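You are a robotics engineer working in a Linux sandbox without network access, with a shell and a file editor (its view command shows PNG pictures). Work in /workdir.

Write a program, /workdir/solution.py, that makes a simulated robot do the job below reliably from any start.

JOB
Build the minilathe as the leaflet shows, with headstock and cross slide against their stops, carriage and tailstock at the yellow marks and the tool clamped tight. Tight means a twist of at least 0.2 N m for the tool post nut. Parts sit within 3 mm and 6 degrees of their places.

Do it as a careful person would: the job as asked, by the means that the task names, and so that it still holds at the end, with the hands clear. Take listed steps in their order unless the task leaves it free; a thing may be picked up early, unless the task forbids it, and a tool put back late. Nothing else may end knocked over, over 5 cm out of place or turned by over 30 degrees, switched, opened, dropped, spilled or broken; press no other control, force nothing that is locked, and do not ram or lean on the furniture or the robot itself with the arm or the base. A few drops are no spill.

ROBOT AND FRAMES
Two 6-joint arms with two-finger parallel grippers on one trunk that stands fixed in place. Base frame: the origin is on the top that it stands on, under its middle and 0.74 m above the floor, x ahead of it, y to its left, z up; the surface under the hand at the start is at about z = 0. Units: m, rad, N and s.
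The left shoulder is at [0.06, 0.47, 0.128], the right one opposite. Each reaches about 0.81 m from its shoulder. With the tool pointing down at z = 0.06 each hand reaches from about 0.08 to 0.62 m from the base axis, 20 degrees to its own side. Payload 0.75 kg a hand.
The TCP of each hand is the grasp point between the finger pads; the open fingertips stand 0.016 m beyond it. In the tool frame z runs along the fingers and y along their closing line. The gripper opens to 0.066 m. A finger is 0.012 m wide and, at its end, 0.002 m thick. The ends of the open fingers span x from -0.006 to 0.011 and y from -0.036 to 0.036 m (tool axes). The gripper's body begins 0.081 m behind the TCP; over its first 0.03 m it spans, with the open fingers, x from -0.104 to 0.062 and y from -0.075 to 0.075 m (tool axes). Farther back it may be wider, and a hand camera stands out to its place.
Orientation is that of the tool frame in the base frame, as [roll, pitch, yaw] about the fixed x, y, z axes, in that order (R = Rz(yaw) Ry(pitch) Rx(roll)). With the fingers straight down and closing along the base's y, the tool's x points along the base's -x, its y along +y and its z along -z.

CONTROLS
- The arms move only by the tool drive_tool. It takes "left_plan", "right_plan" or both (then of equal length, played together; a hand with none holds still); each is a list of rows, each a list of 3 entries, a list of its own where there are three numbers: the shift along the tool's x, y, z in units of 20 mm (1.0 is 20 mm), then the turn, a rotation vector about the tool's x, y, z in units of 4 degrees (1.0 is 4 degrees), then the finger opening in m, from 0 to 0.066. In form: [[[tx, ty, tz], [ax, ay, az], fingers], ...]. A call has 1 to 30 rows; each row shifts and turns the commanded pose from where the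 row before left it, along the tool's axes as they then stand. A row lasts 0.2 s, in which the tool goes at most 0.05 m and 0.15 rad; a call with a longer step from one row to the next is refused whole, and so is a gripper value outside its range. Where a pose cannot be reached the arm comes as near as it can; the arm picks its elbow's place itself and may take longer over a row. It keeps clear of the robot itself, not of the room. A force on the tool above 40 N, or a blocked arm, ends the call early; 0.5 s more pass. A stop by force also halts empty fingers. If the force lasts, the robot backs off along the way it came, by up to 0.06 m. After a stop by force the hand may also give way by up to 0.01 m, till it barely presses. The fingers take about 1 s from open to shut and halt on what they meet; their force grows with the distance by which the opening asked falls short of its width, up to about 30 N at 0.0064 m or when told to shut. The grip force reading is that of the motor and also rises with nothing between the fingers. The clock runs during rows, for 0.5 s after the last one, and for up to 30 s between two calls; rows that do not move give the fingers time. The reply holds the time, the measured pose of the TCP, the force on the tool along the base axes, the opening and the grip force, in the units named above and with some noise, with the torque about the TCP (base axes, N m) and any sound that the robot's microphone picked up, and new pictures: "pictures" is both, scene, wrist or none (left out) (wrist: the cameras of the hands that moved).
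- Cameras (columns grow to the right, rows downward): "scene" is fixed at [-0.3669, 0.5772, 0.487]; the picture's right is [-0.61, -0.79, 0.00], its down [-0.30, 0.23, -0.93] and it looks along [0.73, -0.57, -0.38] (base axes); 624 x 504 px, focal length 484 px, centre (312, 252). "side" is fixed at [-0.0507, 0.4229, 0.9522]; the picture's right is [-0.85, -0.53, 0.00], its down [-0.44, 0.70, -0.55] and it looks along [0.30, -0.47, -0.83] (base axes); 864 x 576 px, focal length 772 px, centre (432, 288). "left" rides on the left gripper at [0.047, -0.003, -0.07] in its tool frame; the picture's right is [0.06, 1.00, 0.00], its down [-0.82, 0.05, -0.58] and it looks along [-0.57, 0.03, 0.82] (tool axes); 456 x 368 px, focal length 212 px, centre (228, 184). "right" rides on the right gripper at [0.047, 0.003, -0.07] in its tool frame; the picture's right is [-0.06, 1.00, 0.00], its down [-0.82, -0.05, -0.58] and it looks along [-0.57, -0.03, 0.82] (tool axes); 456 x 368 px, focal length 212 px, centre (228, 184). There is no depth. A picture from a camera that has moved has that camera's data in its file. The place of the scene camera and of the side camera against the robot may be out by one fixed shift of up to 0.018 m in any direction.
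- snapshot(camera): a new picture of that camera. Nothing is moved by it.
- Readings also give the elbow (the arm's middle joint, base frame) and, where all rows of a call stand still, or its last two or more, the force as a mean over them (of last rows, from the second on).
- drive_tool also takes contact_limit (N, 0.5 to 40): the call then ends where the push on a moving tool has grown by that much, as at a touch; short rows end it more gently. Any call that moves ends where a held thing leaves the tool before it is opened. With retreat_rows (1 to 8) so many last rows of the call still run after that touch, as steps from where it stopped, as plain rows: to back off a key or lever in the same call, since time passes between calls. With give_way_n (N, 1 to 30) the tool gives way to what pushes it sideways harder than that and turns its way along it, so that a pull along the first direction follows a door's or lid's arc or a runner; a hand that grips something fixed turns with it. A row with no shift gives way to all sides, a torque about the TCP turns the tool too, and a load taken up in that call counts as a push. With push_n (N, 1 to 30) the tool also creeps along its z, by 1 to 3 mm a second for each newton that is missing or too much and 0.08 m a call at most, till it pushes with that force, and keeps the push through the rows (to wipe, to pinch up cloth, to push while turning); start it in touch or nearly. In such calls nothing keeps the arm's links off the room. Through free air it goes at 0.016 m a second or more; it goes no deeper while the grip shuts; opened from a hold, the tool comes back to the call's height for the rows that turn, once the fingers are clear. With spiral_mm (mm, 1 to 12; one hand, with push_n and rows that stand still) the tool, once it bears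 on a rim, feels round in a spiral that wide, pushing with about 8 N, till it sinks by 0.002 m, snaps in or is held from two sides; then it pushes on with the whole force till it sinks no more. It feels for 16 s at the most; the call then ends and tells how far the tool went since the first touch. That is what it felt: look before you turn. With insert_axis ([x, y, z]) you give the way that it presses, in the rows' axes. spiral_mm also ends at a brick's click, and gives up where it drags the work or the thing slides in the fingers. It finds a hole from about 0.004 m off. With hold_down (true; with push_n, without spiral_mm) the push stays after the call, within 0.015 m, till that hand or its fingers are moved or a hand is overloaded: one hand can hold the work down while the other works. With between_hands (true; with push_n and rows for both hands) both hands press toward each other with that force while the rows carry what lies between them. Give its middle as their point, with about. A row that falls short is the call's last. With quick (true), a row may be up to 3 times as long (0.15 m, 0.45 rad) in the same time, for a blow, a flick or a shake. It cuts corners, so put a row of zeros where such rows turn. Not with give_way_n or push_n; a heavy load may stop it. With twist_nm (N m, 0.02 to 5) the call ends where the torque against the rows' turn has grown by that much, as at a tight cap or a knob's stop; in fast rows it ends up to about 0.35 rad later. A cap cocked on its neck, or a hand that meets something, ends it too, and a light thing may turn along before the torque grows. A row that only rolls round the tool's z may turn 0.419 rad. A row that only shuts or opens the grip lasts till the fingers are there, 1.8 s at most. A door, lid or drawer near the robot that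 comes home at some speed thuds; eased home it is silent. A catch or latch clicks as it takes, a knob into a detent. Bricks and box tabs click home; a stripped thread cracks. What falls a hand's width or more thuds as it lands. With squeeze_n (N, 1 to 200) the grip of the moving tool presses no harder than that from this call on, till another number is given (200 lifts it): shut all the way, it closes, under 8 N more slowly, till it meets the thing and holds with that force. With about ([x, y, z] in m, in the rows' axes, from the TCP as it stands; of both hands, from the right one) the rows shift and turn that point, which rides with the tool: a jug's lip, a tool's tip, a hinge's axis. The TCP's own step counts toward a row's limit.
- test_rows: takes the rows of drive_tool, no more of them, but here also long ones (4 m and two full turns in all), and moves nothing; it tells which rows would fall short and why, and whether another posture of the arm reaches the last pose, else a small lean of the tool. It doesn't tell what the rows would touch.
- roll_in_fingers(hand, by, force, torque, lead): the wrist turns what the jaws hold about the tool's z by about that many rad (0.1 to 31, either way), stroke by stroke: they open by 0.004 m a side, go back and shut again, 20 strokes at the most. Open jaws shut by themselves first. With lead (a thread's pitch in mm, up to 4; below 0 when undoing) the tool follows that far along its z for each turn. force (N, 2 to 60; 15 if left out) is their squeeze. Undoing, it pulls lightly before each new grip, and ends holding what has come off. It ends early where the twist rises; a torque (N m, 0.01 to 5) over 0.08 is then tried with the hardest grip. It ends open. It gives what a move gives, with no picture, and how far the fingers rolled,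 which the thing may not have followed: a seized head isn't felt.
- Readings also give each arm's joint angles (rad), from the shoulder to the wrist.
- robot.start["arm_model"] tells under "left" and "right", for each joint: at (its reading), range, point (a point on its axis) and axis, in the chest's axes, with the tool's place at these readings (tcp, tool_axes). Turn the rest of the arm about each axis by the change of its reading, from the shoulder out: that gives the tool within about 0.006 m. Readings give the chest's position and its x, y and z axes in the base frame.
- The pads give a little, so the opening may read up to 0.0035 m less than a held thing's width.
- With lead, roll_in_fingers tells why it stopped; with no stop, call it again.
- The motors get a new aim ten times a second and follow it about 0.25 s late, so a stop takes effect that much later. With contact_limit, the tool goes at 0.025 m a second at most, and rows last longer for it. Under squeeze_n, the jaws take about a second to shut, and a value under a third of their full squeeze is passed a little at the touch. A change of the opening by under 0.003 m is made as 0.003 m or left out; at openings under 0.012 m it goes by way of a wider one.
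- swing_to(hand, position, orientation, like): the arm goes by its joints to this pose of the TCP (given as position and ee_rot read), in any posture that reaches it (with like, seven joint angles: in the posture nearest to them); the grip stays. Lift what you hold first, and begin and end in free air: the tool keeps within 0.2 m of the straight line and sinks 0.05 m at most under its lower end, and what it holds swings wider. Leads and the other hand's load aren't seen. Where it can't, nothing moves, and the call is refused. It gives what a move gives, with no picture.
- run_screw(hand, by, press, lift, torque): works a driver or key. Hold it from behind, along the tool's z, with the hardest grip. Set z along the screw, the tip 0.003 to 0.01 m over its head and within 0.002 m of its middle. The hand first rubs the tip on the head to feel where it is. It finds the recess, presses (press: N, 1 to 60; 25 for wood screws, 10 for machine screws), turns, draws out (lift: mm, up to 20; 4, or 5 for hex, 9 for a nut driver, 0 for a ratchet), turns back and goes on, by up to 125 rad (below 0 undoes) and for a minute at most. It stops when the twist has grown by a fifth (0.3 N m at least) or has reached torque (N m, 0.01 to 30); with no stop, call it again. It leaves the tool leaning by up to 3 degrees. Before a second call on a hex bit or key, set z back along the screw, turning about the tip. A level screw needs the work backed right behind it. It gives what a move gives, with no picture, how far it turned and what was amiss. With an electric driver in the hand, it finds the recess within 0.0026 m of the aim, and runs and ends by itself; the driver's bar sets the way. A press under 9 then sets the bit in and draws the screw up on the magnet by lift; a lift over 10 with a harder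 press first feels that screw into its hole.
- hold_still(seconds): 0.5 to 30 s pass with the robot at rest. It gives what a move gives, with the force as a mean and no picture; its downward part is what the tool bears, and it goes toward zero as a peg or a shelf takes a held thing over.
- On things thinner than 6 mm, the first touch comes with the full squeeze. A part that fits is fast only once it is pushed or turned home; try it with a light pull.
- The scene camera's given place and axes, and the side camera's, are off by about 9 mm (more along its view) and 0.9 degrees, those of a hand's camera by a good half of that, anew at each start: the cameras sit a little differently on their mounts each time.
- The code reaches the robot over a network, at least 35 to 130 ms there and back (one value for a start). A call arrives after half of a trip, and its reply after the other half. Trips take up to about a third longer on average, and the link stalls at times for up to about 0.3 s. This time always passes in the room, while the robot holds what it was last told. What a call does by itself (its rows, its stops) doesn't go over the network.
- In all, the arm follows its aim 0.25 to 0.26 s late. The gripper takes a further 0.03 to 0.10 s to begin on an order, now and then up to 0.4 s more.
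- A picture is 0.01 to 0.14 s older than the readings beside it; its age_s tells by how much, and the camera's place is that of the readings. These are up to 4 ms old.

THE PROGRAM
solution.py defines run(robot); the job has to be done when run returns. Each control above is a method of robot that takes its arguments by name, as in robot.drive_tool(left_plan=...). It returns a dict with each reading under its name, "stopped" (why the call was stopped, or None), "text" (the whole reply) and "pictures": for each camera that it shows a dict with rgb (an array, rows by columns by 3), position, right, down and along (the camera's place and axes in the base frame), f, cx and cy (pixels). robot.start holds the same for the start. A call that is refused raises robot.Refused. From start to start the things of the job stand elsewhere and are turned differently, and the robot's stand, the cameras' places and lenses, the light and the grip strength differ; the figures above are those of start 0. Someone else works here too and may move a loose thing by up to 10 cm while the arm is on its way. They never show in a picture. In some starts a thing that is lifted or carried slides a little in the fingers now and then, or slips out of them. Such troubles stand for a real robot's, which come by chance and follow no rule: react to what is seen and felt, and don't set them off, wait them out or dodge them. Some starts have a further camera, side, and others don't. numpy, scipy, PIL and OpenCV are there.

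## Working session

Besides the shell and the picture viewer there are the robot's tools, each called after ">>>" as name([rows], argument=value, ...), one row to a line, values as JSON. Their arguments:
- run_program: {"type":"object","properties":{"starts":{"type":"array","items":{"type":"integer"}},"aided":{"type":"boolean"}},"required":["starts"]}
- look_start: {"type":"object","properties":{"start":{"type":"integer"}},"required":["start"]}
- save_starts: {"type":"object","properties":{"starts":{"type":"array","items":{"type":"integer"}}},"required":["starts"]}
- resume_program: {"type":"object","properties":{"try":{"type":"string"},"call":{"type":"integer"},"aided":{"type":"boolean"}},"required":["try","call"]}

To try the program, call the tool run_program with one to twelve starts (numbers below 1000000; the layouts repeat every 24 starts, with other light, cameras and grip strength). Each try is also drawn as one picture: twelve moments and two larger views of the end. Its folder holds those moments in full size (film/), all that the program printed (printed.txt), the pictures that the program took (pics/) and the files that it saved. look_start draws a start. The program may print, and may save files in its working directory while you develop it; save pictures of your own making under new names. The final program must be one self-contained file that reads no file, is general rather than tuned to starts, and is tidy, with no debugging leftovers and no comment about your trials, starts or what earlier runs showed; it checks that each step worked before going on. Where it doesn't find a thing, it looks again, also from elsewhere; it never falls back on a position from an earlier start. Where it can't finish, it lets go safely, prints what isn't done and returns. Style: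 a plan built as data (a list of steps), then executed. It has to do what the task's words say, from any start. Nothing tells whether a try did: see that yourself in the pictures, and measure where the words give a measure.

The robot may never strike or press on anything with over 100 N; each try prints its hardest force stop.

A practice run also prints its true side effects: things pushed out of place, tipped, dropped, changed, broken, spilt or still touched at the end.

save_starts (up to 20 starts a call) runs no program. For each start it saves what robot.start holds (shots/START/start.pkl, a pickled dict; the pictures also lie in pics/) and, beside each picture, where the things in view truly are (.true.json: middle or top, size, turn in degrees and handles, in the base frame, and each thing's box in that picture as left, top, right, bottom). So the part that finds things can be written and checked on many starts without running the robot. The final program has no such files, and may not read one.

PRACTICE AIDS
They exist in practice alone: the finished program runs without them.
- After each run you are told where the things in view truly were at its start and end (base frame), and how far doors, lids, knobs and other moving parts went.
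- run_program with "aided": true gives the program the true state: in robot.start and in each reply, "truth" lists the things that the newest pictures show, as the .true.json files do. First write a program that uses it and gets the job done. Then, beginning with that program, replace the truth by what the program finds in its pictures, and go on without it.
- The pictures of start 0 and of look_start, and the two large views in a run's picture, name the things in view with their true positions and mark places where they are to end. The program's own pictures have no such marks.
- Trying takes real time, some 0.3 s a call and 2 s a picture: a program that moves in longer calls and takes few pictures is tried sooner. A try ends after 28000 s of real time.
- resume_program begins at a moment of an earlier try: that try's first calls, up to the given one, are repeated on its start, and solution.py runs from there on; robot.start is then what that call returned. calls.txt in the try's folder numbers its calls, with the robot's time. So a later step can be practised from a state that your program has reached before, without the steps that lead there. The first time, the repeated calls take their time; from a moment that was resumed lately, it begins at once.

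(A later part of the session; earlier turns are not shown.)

```bash
cd /workdir; mkdir -p v; cat > mont.py <<'E'
import sys,cv2,numpy as np
def mont(files,out,cols=2,scale=1.0,labels=None):
    ims=[]
    for i,f in enumerate(files):
        im=cv2.imread(f) if isinstance(f,str) else f
        if im is None: continue
        if scale!=1: im=cv2.resize(im,None,fx=scale,fy=scale,interpolation=cv2.INTER_CUBIC if scale>1 else cv2.INTER_AREA)
        im=im.copy()
        lab=labels[i] if labels else (f[-28:] if isinstance(f,str) else str(i))
        cv2.putText(im,lab,(3,14),cv2.FONT_HERSHEY_SIMPLEX,0.45,(0,255,255),1)
        ims.append(im)
    h=max(i.shape[0] for i in ims); w=max(i.shape[1] for i in ims)
    rows=(len(ims)+cols-1)//cols
    M=np.zeros((rows*h,cols*w,3),np.uint8)
    for k,im in enumerate(ims):
        M[k//cols*h:k//cols*h+im.shape[0],k%cols*w:k%cols*w+im.shape[1]]=im
    cv2.imwrite(out,M)
if __name__=='__main__':
    mont(sys.argv[4:],sys.argv[1],int(sys.argv[2]),float(sys.argv[3]))
E
python3 mont.py v/a.png 2 1 shots/{4,5,10,20}/pics/000_side.png
python3 - <<'E'
import cv2
im=cv2.imread('/workdir/shots/0/pics/000_side.png')
cv2.imwrite('/workdir/v/b.png',cv2.resize(im[0:576,0:640],None,fx=2.4,fy=2.4,interpolation=cv2.INTER_CUBIC))
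import pickle,numpy as np
np.set_printoptions(precision=3,suppress=True)
for s in range(40):
    d=pickle.load(open(f'/workdir/shots/{s}/start.pkl','rb'))
    p=d['pictures']
    print(s,[(c,p[c]['position'],round(p[c]['f'])) for c in p if c in('scene','side')],p['left']['f'],p['right']['f'],d['left_position'],d['right_position'])
E
```

```text
0 [('scene', array([-0.367,  0.577,  0.487]), 484), ('side', array([-0.051,  0.423,  0.952]), 772)] 211.7 211.7 [0.3955, 0.4697, 0.2034] [0.2979, -0.4649, 0.3132]
1 [('scene', array([0.16 , 0.849, 0.486]), 692), ('side', array([-0.014,  0.452,  0.955]), 701)] 211.7 211.7 [0.3955, 0.471, 0.2034] [0.3042, -0.3284, 0.3514]
2 [('scene', array([-0.33 ,  0.97 ,  0.664]), 692), ('side', array([0.044, 0.549, 0.883]), 696)] 211.7 211.7 [0.3954, 0.4694, 0.203] [0.2914, -0.4003, 0.3192]
3 [('scene', array([0.217, 0.883, 0.444]), 692), ('side', array([-0.073,  0.571,  0.845]), 766)] 211.7 211.7 [0.3955, 0.4697, 0.2398] [0.2756, -0.391, 0.2453]
4 [('scene', array([0.048, 0.879, 0.433]), 623), ('side', array([-0.178,  0.531,  0.861]), 690)] 211.7 211.7 [0.395, 0.4711, 0.2034] [0.2983, -0.3939, 0.3378]
5 [('scene', array([0.173, 0.915, 0.373]), 692), ('side', array([-0.098,  0.595,  0.858]), 733)] 211.7 211.7 [0.3967, 0.4714, 0.2856] [0.3451, -0.4098, 0.2909]
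6 [('scene', array([-0.422,  0.64 ,  0.474]), 495), ('side', array([-0.29 ,  0.658,  1.207]), 791)] 211.7 211.7 [0.3969, 0.4696, 0.2839] [0.2882, -0.4216, 0.2896]
7 [('scene', array([-0.412,  0.567,  0.53 ]), 497), ('side', array([-0.17 ,  0.694,  1.2  ]), 791)] 211.7 211.7 [0.3957, 0.4695, 0.2034] [0.2901, -0.3026, 0.3473]
8 [('scene', array([0.4  , 0.641, 0.365]), 692), ('side', array([-0.527,  0.819,  1.222]), 791)] 211.7 211.7 [0.288, -0.0049, 0.2211] [0.3377, -0.4446, 0.314]
9 [('scene', array([0.595, 1.142, 0.7  ]), 692), ('side', array([0.059, 0.57 , 0.929]), 671)] 211.7 211.7 [0.3956, 0.4695, 0.2035] [0.264, -0.4092, 0.3155]
10 [('scene', array([0.066, 0.845, 0.465]), 692), ('side', array([-0.068,  0.705,  1.202]), 791)] 211.7 211.7 [0.3962, 0.4695, 0.2738] [0.3201, -0.3543, 0.2803]
11 [('scene', array([-0.311,  1.102,  0.519]), 692), ('side', array([0.056, 0.58 , 0.912]), 740)] 211.7 211.7 [0.3957, 0.4697, 0.2401] [0.3166, -0.3283, 0.2451]
12 [('scene', array([-0.292,  0.689,  0.45 ]), 580), ('side', array([-0.109,  0.386,  0.953]), 752)] 211.7 211.7 [0.3959, 0.4698, 0.2473] [0.2723, -0.3662, 0.2527]
13 [('scene', array([-0.432,  0.635,  0.423]), 497), ('side', array([-0.842,  1.026,  1.026]), 791)] 211.7 211.7 [0.3946, 0.4707, 0.2033] [0.2625, -0.3261, 0.3258]
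14 [('scene', array([0.063, 0.876, 0.349]), 692), ('side', array([-0.506,  1.151,  1.121]), 791)] 211.7 211.7 [0.396, 0.4706, 0.2437] [0.4031, -0.4315, 0.2492]
15 [('scene', array([0.591, 0.886, 0.352]), 692), ('side', array([-0.295,  0.55 ,  0.769]), 791)] 211.7 211.7 [0.3965, 0.4697, 0.2811] [0.3801, -0.4194, 0.2872]
16 [('scene', array([0.091, 0.842, 0.511]), 692), ('side', array([-0.306,  0.691,  1.111]), 791)] 211.7 211.7 [0.3965, 0.4707, 0.2938] [0.2903, -0.3011, 0.3003]
17 [('scene', array([-0.371,  0.67 ,  0.514]), 512), ('side', array([-0.288,  0.668,  1.211]), 791)] 211.7 211.7 [0.3963, 0.4696, 0.2683] [0.2864, -0.3906, 0.2737]
18 [('scene', array([0.565, 0.707, 0.384]), 682), ('side', array([-0.003,  0.609,  1.145]), 791)] 211.7 211.7 [0.288, -0.0029, 0.2211] [0.2831, -0.3812, 0.3288]
19 [('scene', array([-0.299,  1.085,  0.53 ]), 692), ('side', array([-0.103,  0.506,  0.865]), 716)] 211.7 211.7 [0.3954, 0.4691, 0.2034] [0.2944, -0.3582, 0.3296]
20 [('scene', array([0.167, 0.869, 0.452]), 692), ('side', array([-0.144,  0.622,  1.236]), 791)] 211.7 211.7 [0.3951, 0.4693, 0.2032] [0.2554, -0.3693, 0.3419]
21 [('scene', array([0.208, 0.883, 0.461]), 692), ('side', array([-0.142,  0.401,  0.984]), 709)] 211.7 211.7 [0.3951, 0.4708, 0.2032] [0.2866, -0.3783, 0.3137]
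22 [('scene', array([-0.112,  1.154,  0.441]), 692), ('side', array([-0.139,  0.51 ,  0.796]), 715)] 211.7 211.7 [0.3959, 0.4695, 0.2374] [0.3861, -0.3444, 0.2427]
23 [('scene', array([0.037, 1.218, 0.522]), 692), ('side', array([-0.151,  0.488,  0.882]), 637)] 211.7 211.7 [0.3963, 0.4694, 0.2716] [0.3381, -0.4765, 0.2769]
24 [('scene', array([0.519, 0.87 , 0.371]), 692), ('side', array([-0.115,  0.42 ,  0.921]), 790)] 211.7 211.7 [0.3956, 0.4698, 0.2453] [0.2728, -0.3596, 0.2516]
25 [('scene', array([0.131, 0.855, 0.451]), 692), ('side', array([-0.081,  0.339,  0.995]), 691)] 211.7 211.7 [0.3954, 0.4708, 0.2032] [0.2813, -0.4016, 0.3065]
26 [('scene', array([-0.296,  1.468,  0.64 ]), 692), ('side', array([-0.224,  0.56 ,  0.677]), 791)] 211.7 211.7 [0.3952, 0.4694, 0.2031] [0.326, -0.4402, 0.3205]
27 [('scene', array([-0.385,  0.584,  0.445]), 465), ('side', array([-0.678,  0.9  ,  1.246]), 791)] 211.7 211.7 [0.3964, 0.4696, 0.2654] [0.3517, -0.4034, 0.271]
28 [('scene', array([0.192, 0.898, 0.431]), 692), ('side', array([-0.014,  0.519,  0.95 ]), 766)] 211.7 211.7 [0.3952, 0.471, 0.2034] [0.3021, -0.4614, 0.3135]
29 [('scene', array([0.13 , 1.218, 0.591]), 692), ('side', array([-0.089,  0.606,  0.851]), 773)] 211.7 211.7 [0.3955, 0.4711, 0.2037] [0.2843, -0.307, 0.348]
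30 [('scene', array([0.305, 1.038, 0.541]), 692), ('side', array([-0.457,  0.51 ,  0.995]), 791)] 211.7 211.7 [0.2879, -0.0041, 0.2192] [0.2785, -0.3125, 0.3452]
31 [('scene', array([0.152, 0.861, 0.504]), 624), ('side', array([-0.611,  0.857,  1.372]), 791)] 211.7 211.7 [0.3956, 0.4699, 0.2035] [0.3002, -0.4374, 0.3546]
32 [('scene', array([-0.405,  0.673,  0.418]), 530), ('side', array([-0.143,  0.51 ,  0.924]), 772)] 211.7 211.7 [0.3953, 0.4695, 0.2035] [0.3185, -0.4464, 0.3061]
33 [('scene', array([0.602, 0.794, 0.584]), 692), ('side', array([-0.009,  0.621,  0.855]), 696)] 211.7 211.7 [0.3956, 0.4695, 0.2036] [0.3331, -0.3951, 0.3335]
34 [('scene', array([0.379, 0.71 , 0.406]), 630), ('side', array([-0.566,  0.729,  1.247]), 791)] 211.7 211.7 [0.2881, -0.0045, 0.2207] [0.335, -0.3662, 0.3084]
35 [('scene', array([-0.521,  1.407,  0.689]), 692), ('side', array([-0.072,  0.472,  0.946]), 765)] 211.7 211.7 [0.3951, 0.47, 0.203] [0.316, -0.2744, 0.3189]
36 [('scene', array([-0.345,  0.608,  0.533]), 597), ('side', array([-0.514,  0.883,  1.388]), 791)] 211.7 211.7 [0.3955, 0.4698, 0.2034] [0.3489, -0.3815, 0.3135]
37 [('scene', array([-0.435,  0.655,  0.337]), 499), ('side', array([-0.132,  0.535,  0.904]), 782)] 211.7 211.7 [0.3946, 0.4708, 0.2033] [0.3486, -0.3679, 0.3164]
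38 [('scene', array([-0.273,  0.651,  0.536]), 504), ('side', array([-0.208,  0.586,  1.237]), 791)] 211.7 211.7 [0.3954, 0.4708, 0.2037] [0.2768, -0.4275, 0.3364]
39 [('scene', array([-0.646,  0.84 ,  0.642]), 692), ('side', array([-0.163,  0.505,  0.913]), 791)] 211.7 211.7 [0.396, 0.47, 0.2701] [0.2674, -0.3538, 0.2764]
```

View /workdir/v/a.png

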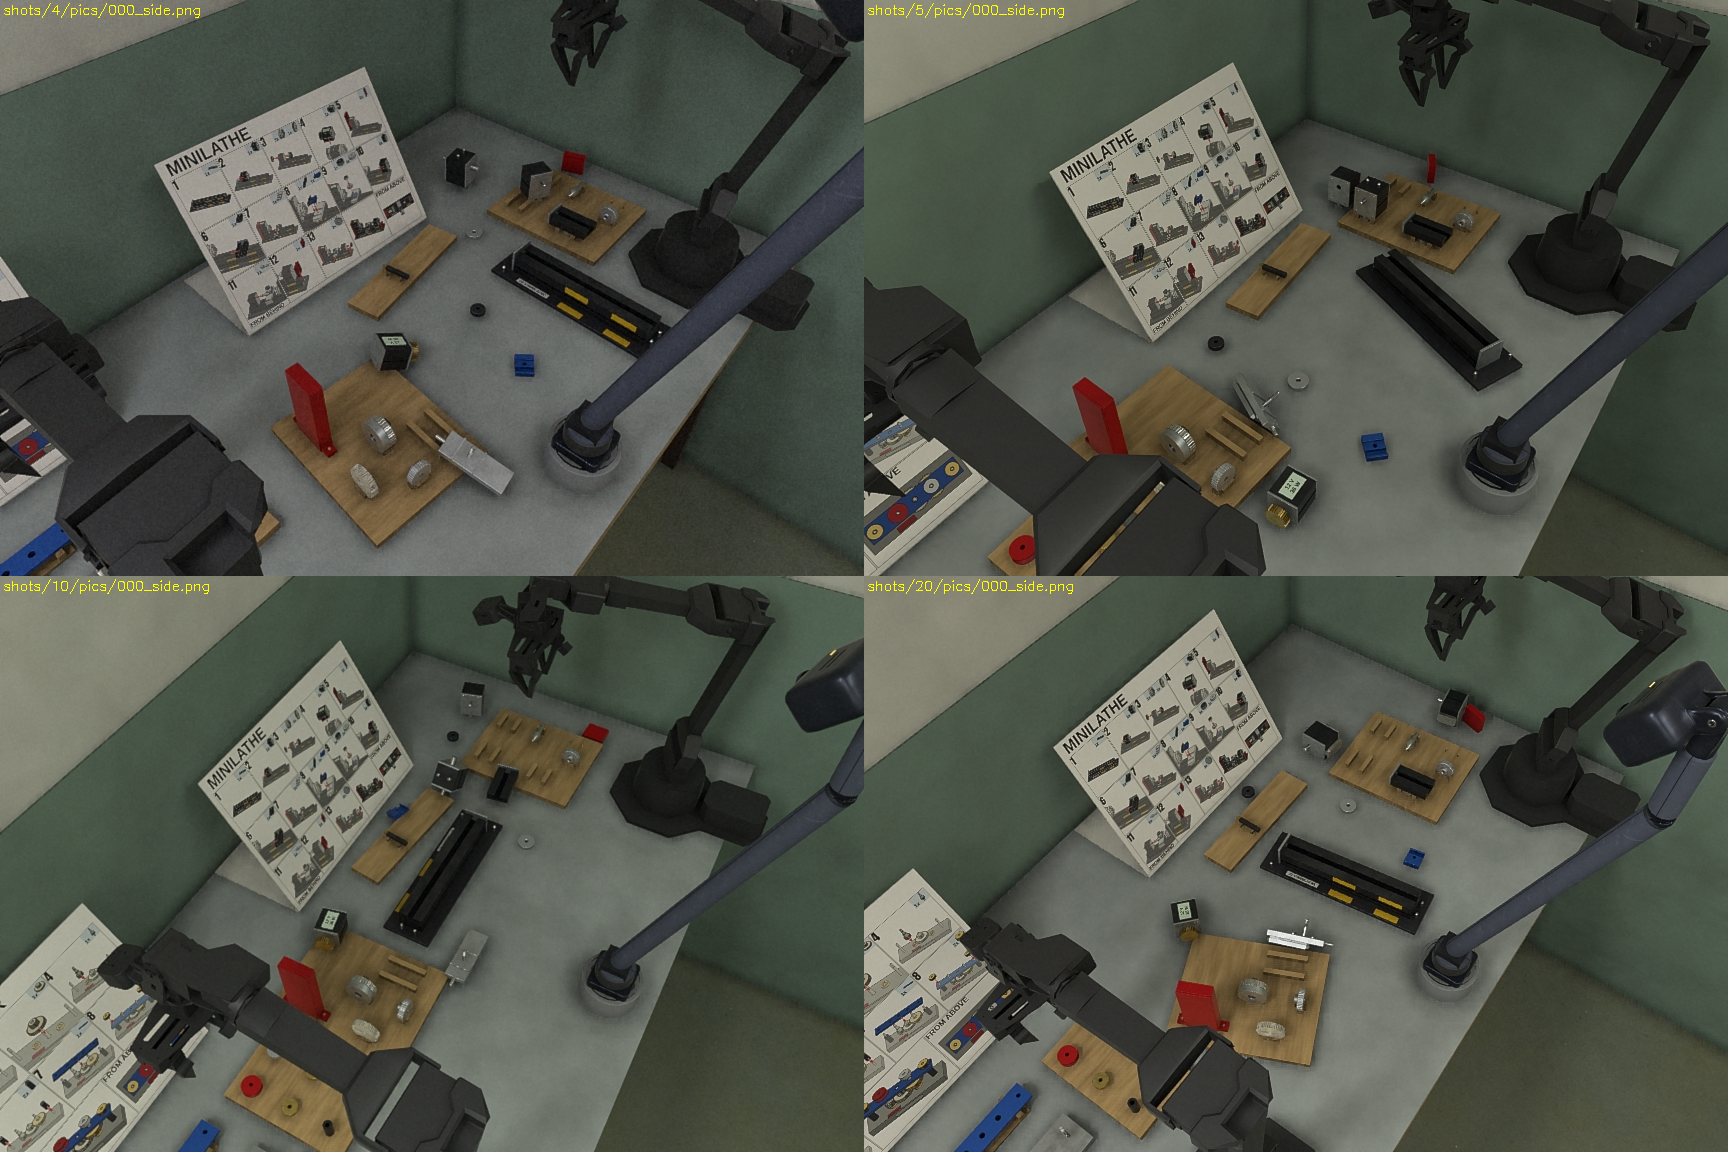

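View /workdir/v/b.png

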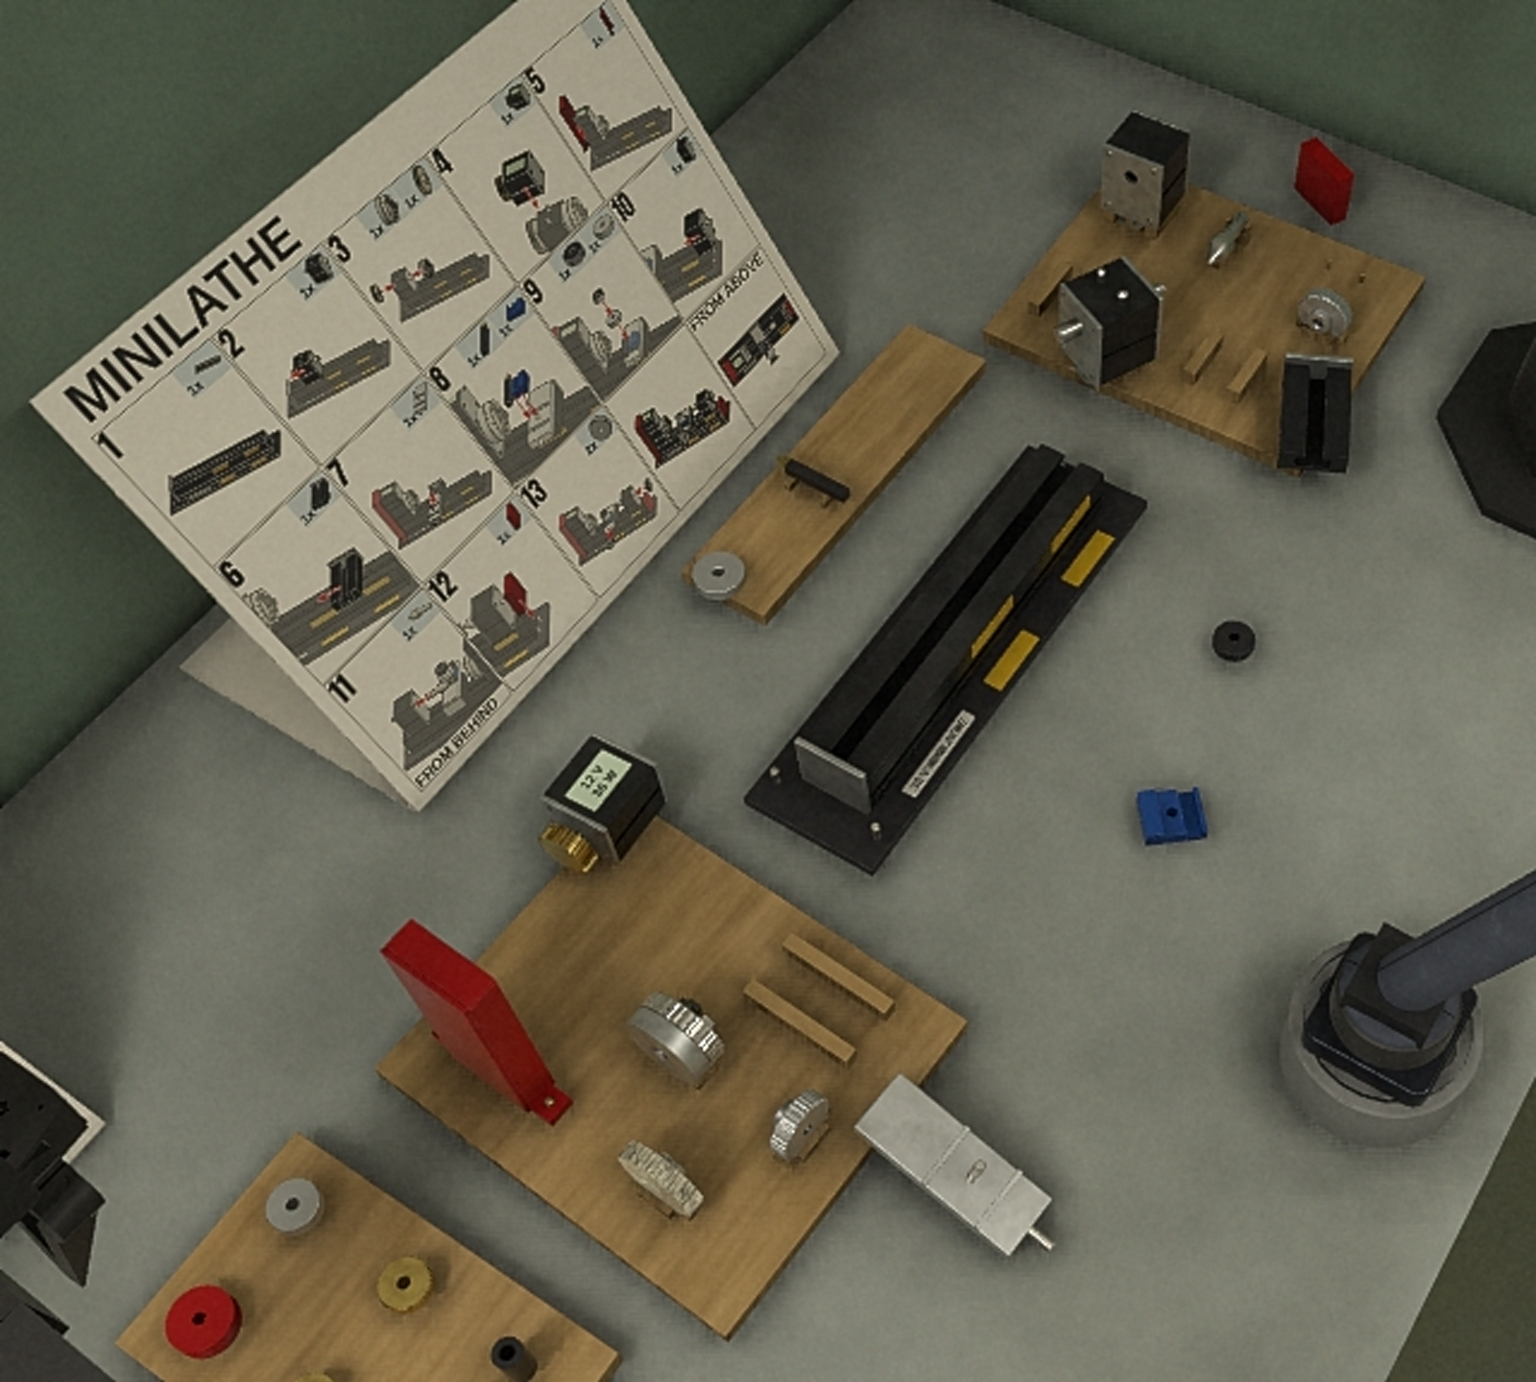

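```bash
cd /workdir; python3 - <<'E'
import pickle,numpy as np
np.set_printoptions(precision=3,suppress=True)
d=pickle.load(open('shots/0/start.pkl','rb'))['pictures']
def ray(c,u,v):
    p=d[c]; r=p['along']+p['right']*(u-p['cx'])/p['f']+p['down']*(v-p['cy'])/p['f']; return p['position'],r/np.linalg.norm(r)
def onz(c,u,v,z=0):
    o,r=ray(c,u,v); return o+r*(z-o[2])/r[2]
print(onz('side',174,337),onz('side',349,147),onz('side',75,277))
def tri(a,b):
    A=np.zeros((3,3));B=np.zeros(3)
    for o,r in (a,b):
        M=np.eye(3)-np.outer(r,r);A+=M;B+=M@o
    return np.linalg.solve(A,B)
print(tri(ray('side',13,168),ray('scene',169,152)))
print('wall',onz('side',355,0),onz('side',0,335),onz('side',785,146),onz('side',578,575), onz('side',575,440))
E
```

```text
[0.553 0.153 0.   ] [ 0.558 -0.28   0.   ] [0.749 0.155 0.   ]
[0.683 0.165 0.287]
wall [ 0.779 -0.609  0.   ] [0.765 0.283 0.   ] [-0.064 -0.674  0.   ] [-0.078  0.141  0.   ] [ 0.001 -0.011  0.   ]
```

```bash
cd /workdir; cat > devlib.py <<'E'
import numpy as np, pickle, json, time
from scipy.spatial.transform import Rotation as Rot
np.set_printoptions(precision=4,suppress=True,linewidth=160)
def rpy(a): return Rot.from_euler('xyz',a).as_matrix()
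def rv(v): return Rot.from_rotvec(v).as_matrix()
def logr(R): return Rot.from_matrix(R).as_rotvec()
DOWN=np.diag([-1.,1,-1])
def Rz(a): return rv([0,0,a])
def Ry(a): return rv([0,a,0])
def Rx(a): return rv([a,0,0])
class Dev:
    def __init__(s,robot):
        s.r=robot; s.last=robot.start; s.cmd={}; s.g={}; s.log=[]
        for h in('left','right'):
            s.cmd[h]=s.pose(h); s.g[h]=s.last[h+'_gripper_width']
    def pose(s,h): return np.array(s.last[h+'_position']),rpy(s.last[h+'_ee_rot'])
    def rows(s,h,p,R,g=None,step=0.04,ang=0.12,frm=None):
        p0,R0=frm or s.cmd[h]; p=np.array(p,float)
        w=logr(R0.T@R); n=max(1,int(np.ceil(max(np.linalg.norm(p-p0)/step,np.linalg.norm(w)/ang))))
        rows=[];Rc=R0
        for i in range(n):
            rows.append([(Rc.T@(p-p0)/n/0.02).tolist(),(w/n/np.radians(4)).tolist(),s.g[h] if g is None else g]); Rc=Rc@rv(w/n)
        return rows
    def move(s,h,p,R,g=None,pic=None,step=0.04,ang=0.12,hold=0,**kw):
        rows=s.rows(h,p,R,g,step,ang)
        if g is not None: s.g[h]=g
        rows+=[[[0,0,0],[0,0,0],s.g[h]]]*hold
        while rows:
            part,rows=rows[:30],rows[30:]
            k=dict(kw)
            if pic and not rows: k['pictures']=pic
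            s.last=s.r.drive_tool(**{h+'_plan':part},**k)
            if s.last['stopped']: print('STOP',s.last['stopped']); break
        s.cmd[h]=(np.array(p,float),R)
        s.log.append(s.last)
        return s.last
    def err(s,h):
        p,R=s.pose(h); return np.round((p-s.cmd[h][0])*1000,1),np.round(np.degrees(logr(R@s.cmd[h][1].T)),2)
    def save(s,name='log.pkl'): pickle.dump(s.log,open(name,'wb'))
E
cat > body.py <<'E'
def run(robot):
    D=Dev(robot)
    print([k for k in robot.start]); print(json.dumps(robot.start.get('truth'))[:1500])
    print([m for m in dir(robot) if not m.startswith('_')])
    t=time.time()
    p,R=D.pose('right')
    for i in range(3):
        r=D.move('right',p,R); print(r['time'],D.err('right'),time.time()-t)
    print(r['text'])
    up=np.array([0.128,0,0.287]);up/=np.linalg.norm(up); n=np.array([-up[2],0,up[0]])
    for h,ys in (('right',[-0.23,-0.146,-0.064]),('left',[0.1,0.02])):
        sg=1 if h=='left' else -1
        R=Ry(np.radians(-42))@DOWN
        D.move(h,[0.4,sg*0.4,0.32],R)
        for j,y in enumerate(ys):
            for v in ([0.235,0.145,0.06] if j%2==0 else [0.06,0.145,0.235]):
                c=np.array([0.557,y,0])+up*v
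                cam=c+n*0.135
                p=cam-R@np.array([0.047,0,-0.07])
                r=D.move(h,p,R,pic='wrist'); print(h,p,r['time'],D.err(h),time.time()-t)
        D.move(h,[0.4,y,0.33],R); D.move(h,[0.35,sg*0.42,0.33],DOWN)
    print(r['text'])
    D.save()
E
cat devlib.py body.py > solution.py
```

```text
(no output)
```

>>> run_program(starts=[0], aided=true)

```text
start 0: the program ran to its end; ended at 35 s after 24 calls; force stops 0; side effects: none; picture: runs/004_start0/film.png
truly, at the start (base frame, m): lathe bed middle [0.332, -0.104, 0.026], turned -90.0 degrees; headstock middle [0.367, -0.346, 0.05], turned 64.0 degrees; spindle gear middle [0.271, 0.255, 0.033], turned -86.0 degrees; motor unit middle [0.431, 0.109, 0.032], turned -88.0 degrees; gear guard middle [0.384, 0.25, 0.078], turned -93.0 degrees; lathe chuck middle [0.31, 0.191, 0.035], turned -100.0 degrees; carriage middle [0.223, -0.362, 0.029], turned -155.0 degrees; cross slide middle [0.146, 0.173, 0.028], turned -95.0 degrees; tool post middle [0.162, -0.07, 0.006], turned 40.0 degrees; turning tool middle [0.473, -0.154, 0.023], turned -91.0 degrees; clamp ring middle [0.48, -0.065, 0.016], turned -146.0 degrees; tailstock middle [0.42, -0.492, 0.046], turned -89.0 degrees; tail centre middle [0.349, -0.477, 0.028], turned 91.0 degrees; end stop middle [0.321, -0.572, 0.021], turned -117.0 degrees; handwheel middle [0.233, 0.197, 0.029], turned -93.0 degrees; handwheel middle [0.259, -0.445, 0.029], turned -94.0 degrees
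truly, at the end (base frame, m): lathe bed middle [0.332, -0.104, 0.026], turned -90.0 degrees; headstock middle [0.367, -0.346, 0.05], turned 64.0 degrees; spindle gear middle [0.271, 0.255, 0.033], turned -86.0 degrees; motor unit middle [0.431, 0.109, 0.032], turned -88.0 degrees; gear guard middle [0.384, 0.25, 0.078], turned -93.0 degrees; lathe chuck middle [0.31, 0.191, 0.035], turned -100.0 degrees; carriage middle [0.223, -0.362, 0.029], turned -155.0 degrees; cross slide middle [0.146, 0.173, 0.028], turned -95.0 degrees; tool post middle [0.162, -0.07, 0.006], turned 40.0 degrees; turning tool middle [0.473, -0.154, 0.023], turned -91.0 degrees; clamp ring middle [0.48, -0.065, 0.016], turned -146.0 degrees; tailstock middle [0.42, -0.492, 0.046], turned -89.0 degrees; tail centre middle [0.349, -0.477, 0.028], turned 91.0 degrees; end stop middle [0.321, -0.572, 0.021], turned -117.0 degrees; handwheel middle [0.233, 0.197, 0.029], turned -93.0 degrees; handwheel middle [0.259, -0.445, 0.029], turned -94.0 degrees
)) 4.684213161468506
right [ 0.5745 -0.23    0.1668] 7.6 (array([  1.2,  -1.2, -12.6]), array([-1.07,  1.43, -0.32])) 6.610547304153442
right [ 0.5399 -0.23    0.0892] 8.8 (array([-0.2, -2.8, -4. ]), array([-0.67,  0.57, -0.5 ])) 7.865602016448975
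right [ 0.5399 -0.146   0.0892] 10.0 (array([-2.3, -3.2, -3.2]), array([-0.97,  0.22,  0.2 ])) 9.146565198898315
right [ 0.5745 -0.146   0.1668] 11.2 (array([-0.7, -1.7, -3.9]), array([-0.75,  0.17, -0.07])) 10.383215188980103
right [ 0.6112 -0.146   0.249 ] 12.3 (array([ 1.5, -2.2, -5.3]), array([-0.75,  0.29, -0.18])) 11.46925663948059
right [ 0.6112 -0.064   0.249 ] 13.1 (array([  0.9, -59.9,  -0.9]), array([-0.24, -0.17, -0.01])) 12.973337650299072
right [ 0.5745 -0.064   0.1668] 14.4 (array([  0.2, -61.6, -20.8]), array([-1.73,  1.76, -0.2 ])) 14.389976978302002
right [ 0.5399 -0.064   0.0892] 15.6 (array([  0.9, -62.8, -13.2]), array([-1.36,  0.97, -0.42])) 15.524592876434326
left [0.6112 0.1    0.249 ] 24.5 (array([-11.1,  15.2,  -0.6]), array([0.92, 0.17, 0.1 ])) 21.86050796508789
left [0.5745 0.1    0.1668] 25.8 (array([ -9.2,  16.9, -14.5]), array([1.5 , 1.19, 0.25])) 23.259939670562744
left [0.5399 0.1    0.0892] 26.9 (array([-11.1,  17.2, -10.8]), array([1.45, 0.91, 0.27])) 24.550000190734863
left [0.5399 0.02   0.0892] 27.9 (array([-13.7,  15. ,  -1.5]), array([ 0.87, -0.12, -0.33])) 25.69181752204895
left [0.5745 0.02   0.1668] 29.1 (array([-10.4,  16.5,  -1.4]), array([ 0.96, -0.12, -0.03])) 26.82496190071106
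left [0.6112 0.02   0.249 ] 29.9 (array([-45.5,  15. , -76.1]), array([ 0.83, -0.  , -0.14])) 27.814013481140137
time: 29.9
left_position: [0.5657, 0.035, 0.1729]
left_ee_rot: [3.122, 0.733, 3.126]
left_force: [-5.6, 6.0, 0.2]
left_moment: [-0.12, -0.24, -0.09]
left_gripper_width: 0.066
left_grasp_force: 0.0
left_joint angles: [0.866, 1.009, 0.0, 0.278, -0.553, 1.367, 0.833]
left_elbow: [0.245, 0.2529, 0.237]
left hand out of reach, approached as far as the arm can: row 1 (row 1: the arm is stretched; short by 0.021 m and 0.0 rad)
right_position: [0.3511, -0.4801, 0.3293]
right_ee_rot: [-3.141, 0.004, 3.138]
right_force: [-2.2, 0.7, -2.7]
right_moment: [-0.01, -0.14, -0.04]
right_gripper_width: 0.066
right_grasp_force: 0.0
right_joint angles: [-0.035, -0.176, 0.0, 1.424, 0.0, 1.89, -0.033]
right_elbow: [0.0659, -0.4701, 0.434]
left joints allow a turn about the tool's z of: [3.84, -2.269]
chest position: [-0.0001, 0.0001, 0.1279]
chest axes: [[1.0, 0.0, 0.0], [0.0, 1.0, 0.0], [0.0, 0.0, 1.0]]
```

```bash
cd /workdir; ls runs/004_start0 runs/004_start0/pics | head -70; head -c 5000 runs/004_start0/printed.txt; cat runs/004_start0/calls.txt | cut -c1-200 | head -30
```

```text
runs/004_start0:
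calls.txt
film
film.png
log.pkl
pics
printed.txt
solution.py

runs/004_start0/pics:
000_left.json
000_left.png
000_right.json
000_right.png
000_scene.json
000_scene.png
000_side.json
000_side.png
005_right.json
005_right.png
007_right.json
007_right.png
008_right.json
008_right.png
009_right.json
009_right.png
010_right.json
010_right.png
011_right.json
011_right.png
013_right.json
013_right.png
014_right.json
014_right.png
015_right.json
015_right.png
020_left.json
020_left.png
022_left.json
022_left.png
023_left.json
023_left.png
024_left.json
024_left.png
025_left.json
025_left.png
026_left.json
026_left.png
['stopped', 'text', 'time', 'left_position', 'left_ee_rot', 'left_force', 'left_moment', 'left_gripper_width', 'left_grasp_force', 'left_joint angles', 'left_elbow', 'right_position', 'right_ee_rot', 'right_force', 'right_moment', 'right_gripper_width', 'right_grasp_force', 'right_joint angles', 'right_elbow', 'chest position', 'chest axes', 'truth', 'pictures', 'arm_model']
[{"name": "lathe bed", "centre": [0.332, -0.104, 0.026], "size": [0.312, 0.09, 0.052], "yaw": -90.0, "tilt": 0, "foot_top_z": [0.0, 0.052]}, {"name": "headstock", "centre": [0.367, -0.346, 0.05], "size": [0.082, 0.046, 0.076], "yaw": 64.0, "tilt": 0, "foot_top_z": [0.012, 0.088]}, {"name": "spindle gear", "centre": [0.271, 0.255, 0.033], "size": [0.042, 0.042, 0.015], "yaw": -86.0, "tilt": 90, "foot_top_z": [0.012, 0.054]}, {"name": "motor unit", "centre": [0.431, 0.109, 0.032], "size": [0.066, 0.044, 0.04], "yaw": -88.0, "tilt": 0, "foot_top_z": [0.012, 0.052]}, {"name": "gear guard", "centre": [0.384, 0.25, 0.078], "size": [0.021, 0.085, 0.131], "yaw": -93.0, "tilt": 0, "foot_top_z": [0.012, 0.143]}, {"name": "lathe chuck", "centre": [0.31, 0.191, 0.035], "size": [0.046, 0.046, 0.03], "yaw":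 -100.0, "tilt": 90, "foot_top_z": [0.012, 0.059]}, {"name": "carriage", "centre": [0.223, -0.362, 0.029], "size": [0.044, 0.08, 0.033], "yaw": -155.0, "tilt": 0, "foot_top_z": [0.012, 0.045]}, {"name": "cross slide", "centre": [0.146, 0.173, 0.028], "size": [0.036, 0.115, 0.051], "yaw": -95.0, "tilt": 12, "foot_top_z": [-0.009, 0.065]}, {"name": "tool post", "centre": [0.162, -0.07, 0.006], "size": [0.036, 0.03, 0.012], "yaw": 40.0, "tilt": 0, "foot_top_z": [0.0, 0.012]}, {"name": "turning tool", "centre": [0.473, -0.154, 0.023], "size": [0.008, 0.054, 0.008], "yaw": -91.0, "tilt": 0, "foot_top_z": [0.019, 0.027]}, {"name": "clamp ring", "centre": [0.48, -0.065, 0.016], "size": [0.031, 
['Refused', 'start']
0.8 (array([0., 0., 0.]), array([0., 0., 0.])) 0.5164437294006348
1.6 (array([-0.1,  0. ,  0. ]), array([0., 0., 0.])) 0.9832115173339844
2.3 (array([-0.1,  0. , -0.1]), array([0., 0., 0.])) 1.5072534084320068
time: 2.3
left_position: [0.3954, 0.4697, 0.2035]
left_ee_rot: [3.14, -0.014, 3.141]
left_force: [-2.9, -0.3, -2.5]
left_mean force: [-2.98, -0.09, -1.74]
left_moment: [-0.07, -0.22, 0.01]
left_gripper_width: 0.066
left_grasp_force: 0.1
left_joint angles: [0.002, -0.066, 0.0, 1.731, -0.002, 1.492, 0.002]
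left_elbow: [0.1, 0.4698, 0.431]
right_position: [0.2978, -0.4649, 0.3131]
right_ee_rot: [3.141, -0.012, -3.138]
right_force: [0.5, 0.0, 0.9]
right_mean force: [0.49, 0.3, 0.6]
right_moment: [-0.01, 0.04, -0.02]
right_gripper_width: 0.066
right_grasp_force: 0.1
right_joint angles: [0.021, -0.353, 0.0, 1.644, 0.0, 1.862, 0.017]
right_elbow: [0.012, -0.4709, 0.4301]
right joints allow a turn about the tool's z of: [2.967, -2.967]
chest position: [-0.0001, 0.0001, 0.1279]
chest axes: [[1.0, 0.0, 0.0], [0.0, 1.0, 0.0], [0.0, 0.0, 1.0]]
right [ 0.6112 -0.23    0.249 ] 6.5 (array([-2.1, -2.2, -4.5]), array([-0.45,  0.57, -0.08])) 4.684213161468506
right [ 0.5745 -0.23    0.1668] 7.6 (array([  1.2,  -1.2, -12.6]), array([-1.07,  1.43, -0.32])) 6.610547304153442
right [ 0.5399 -0.23    0.0892] 8.8 (array([-0.2, -2.8, -4. ]), array([-0.67,  0.57, -0.5 ])) 7.865602016448975
right [ 0.5399 -0.146   0.0892] 10.0 (array([-2.3, -3.2, -3.2]), array([-0.97,  0.22,  0.2 ])) 9.146565198898315
right [ 0.5745 -0.146   0.1668] 11.2 (array([-0.7, -1.7, -3.9]), array([-0.75,  0.17, -0.07])) 10.383215188980103
right [ 0.6112 -0.146   0.249 ] 12.3 (array([ 1.5, -2.2, -5.3]), array([-0.75,  0.29, -0.18])) 11.46925663948059
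right [ 0.6112 -0.064   0.249 ] 13.1 (array([  0.9, -59.9,  -0.9]), array([-0.24, -0.17, -0.01])) 12.973337650299072
right [ 0.5745 -0.064   0.1668] 14.4 (array([  0.2, -61.6, -20.8]), array([-1.73,  1.76, -0.2 ])) 14.389976978302002
right [ 0.5399 -0.064   0.0892] 15.6 (array([  0.9, -62.8, -13.2]), array([-1.36,  0.97, -0.42])) 15.524592876434326
left [0.6112 0.1    0.249 ] 24.5 (array([-11.1,  15.2,  -0.6]), array([0.92, 0.17, 0.1 ])) 21.86050796508789
left [0.5745 0.1    0.1668] 25.8 (array([ -9.2,  16.9, -14.5]), array([1.5 , 1.19, 0.25])) 23.259939670562744
left [0.5399 0.1    0.0892] 26.9 (array([-11.1,  17.2, -10.8]), array([1.45, 0.91, 0.27])) 24.550000190734863
left [0.5399 0.02   0.0892] 27.9 (array([-13.7,  15. ,  -1.5]), array([ 0.87, -0.12, -0.33])) 25.69181752204895
left [0.5745 0.02   0.1668] 29.1 (array([-10.4,  16.5,  -1.4]), array([ 0.96, -0.12, -0.03])) 26.82496190071106
left [0.6112 0.02   0.249 ] 29.9 (array([-45.5,  15. , -76.1]), array([ 0.83, -0.  , -0.14])) 27.814013481140137
time: 29.9
left_position: [0.5657, 0.035, 0.1729]
left_ee_rot: [3.122, 0.733, 3.126]
left_force: [-5.6, 6.0, 0.2]
left_moment: [-0.12, -0.24, -0.09]
left_gripper_width: 0.066
left_grasp_force: 0.0
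left_joint angles: [0.866, 1.009, 0.0, 0.278, -0.553, 1.367, 0.833]
left_elbow: [0.245, 0.2529, 0.237]
left hand out of reach, approached as far as the a1 0.8 s drive_tool
2 1.6 s drive_tool
3 2.3 s drive_tool
4 4.3 s drive_tool
5 6.5 s drive_tool
6 7.6 s drive_tool
7 8.8 s drive_tool
8 10.0 s drive_tool
9 11.2 s drive_tool
10 12.3 s drive_tool
11 13.1 s drive_tool
12 14.4 s drive_tool
13 15.6 s drive_tool
14 17.6 s drive_tool
15 19.9 s drive_tool
16 21.9 s drive_tool
17 24.5 s drive_tool
18 25.8 s drive_tool
19 26.9 s drive_tool
20 27.9 s drive_tool
21 29.1 s drive_tool
22 29.9 s drive_tool
23 32.1 s drive_tool
24 34.9 s drive_tool
```

```bash
cd /workdir; python3 mont.py v/a.png 4 1 runs/004_start0/pics/{005,007,008,009,010,011}_right.png runs/004_start0/pics/{020,022,023,024,025,026}_left.png
```

```text
(no output)
```

View /workdir/v/a.png

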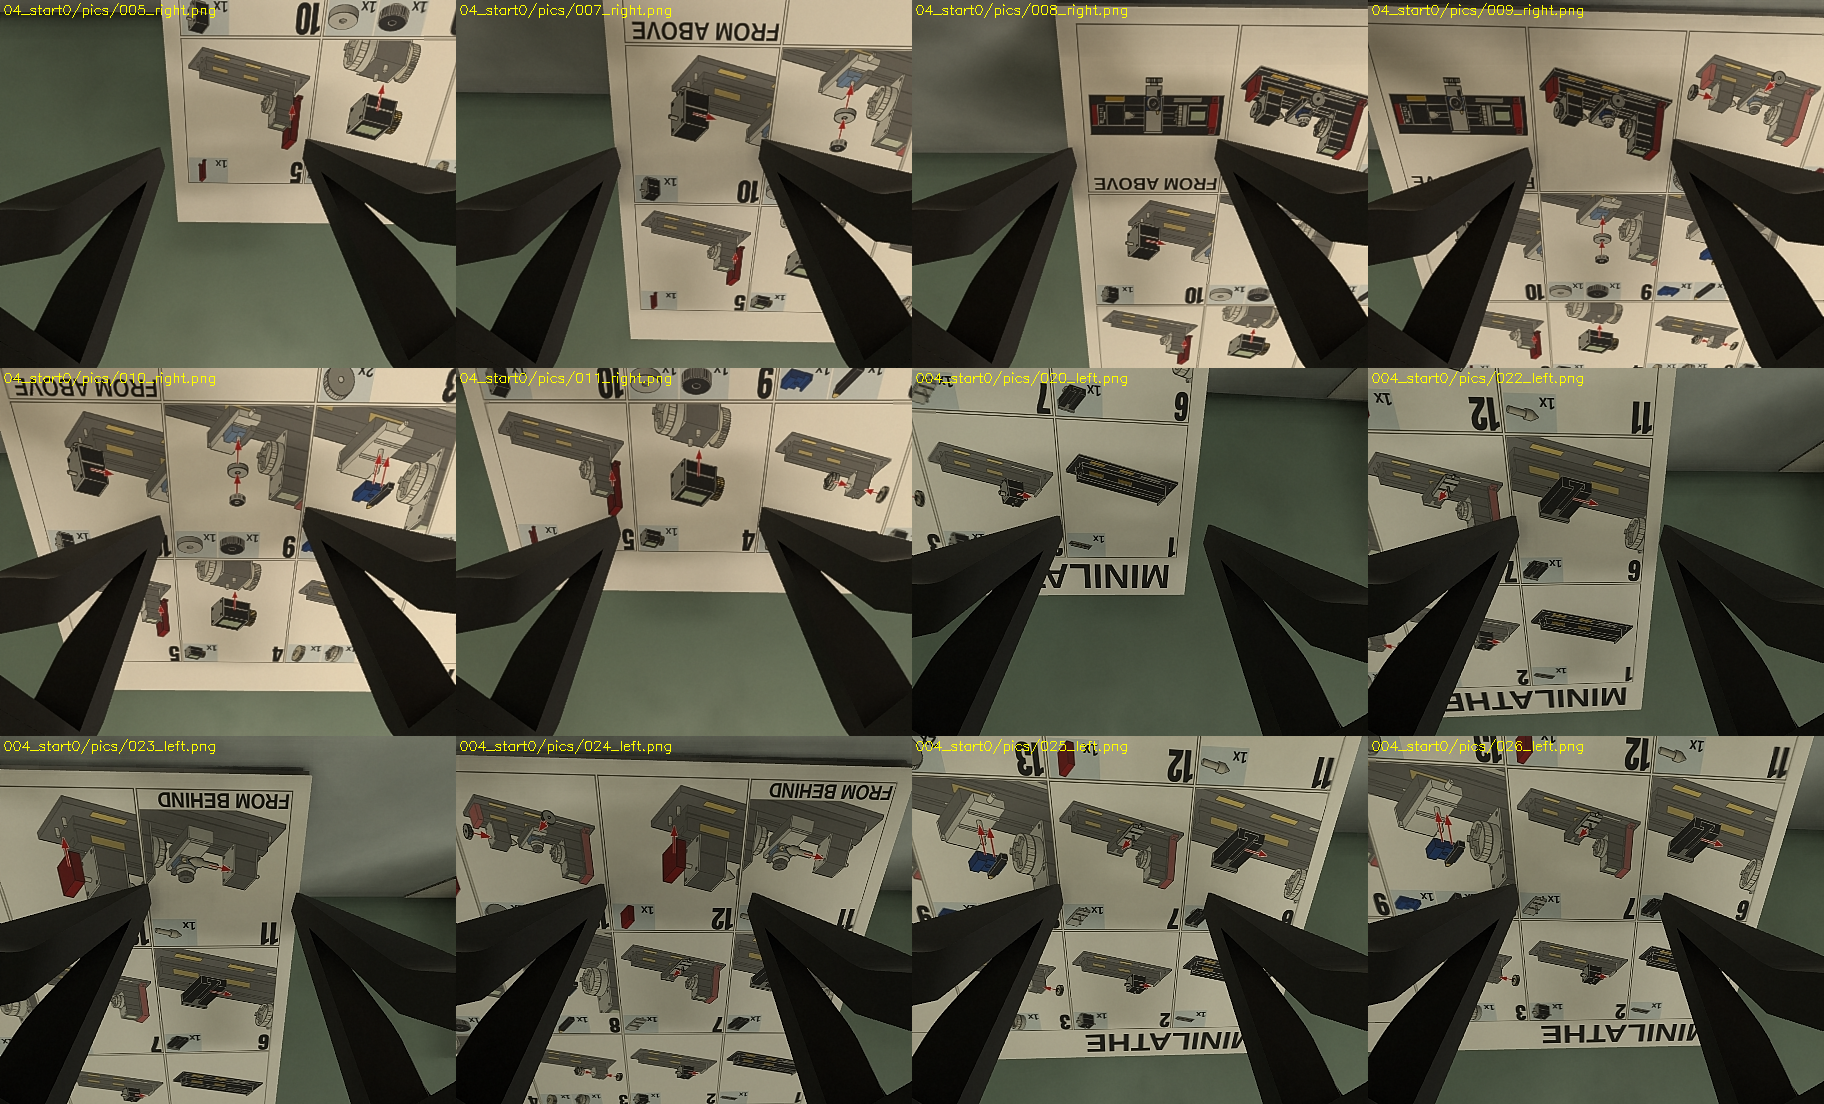

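```bash
cd /workdir; python3 - <<'E'
import cv2,numpy as np
from mont import mont
P='runs/004_start0/pics/'
cells=[('020_left',145,55,280,190),('020_left',10,55,150,190),('011_right',305,30,445,170),('011_right',175,30,310,170),('005_right',180,35,315,175),('022_left',140,65,290,215),('025_left',140,45,290,195),('010_right',305,35,455,185),('010_right',160,35,310,185),('007_right',170,45,320,195),('023_left',230,55,380,205),('024_left',145,45,295,195),('024_left',0,40,150,190),('009_right',165,30,315,180),('008_right',170,35,320,185)]
ims=[]
for f,a,b,c,d in cells:
    im=cv2.imread(P+f+'.png')[b:d,a:c][::-1,::-1]
    im=cv2.resize(im,(520,520),interpolation=cv2.INTER_LANCZOS4)
    im=np.clip(255*(im/np.percentile(im,97))**0.7,0,255).astype(np.uint8)
    ims.append(im)
mont(ims[1:7],'v/a.png',3,labels=[str(i) for i in range(2,8)])
mont(ims[7:15],'v/b.png',4,0.9,labels=[str(i) for i in range(8,16)])
E
```

```text
(no output)
```

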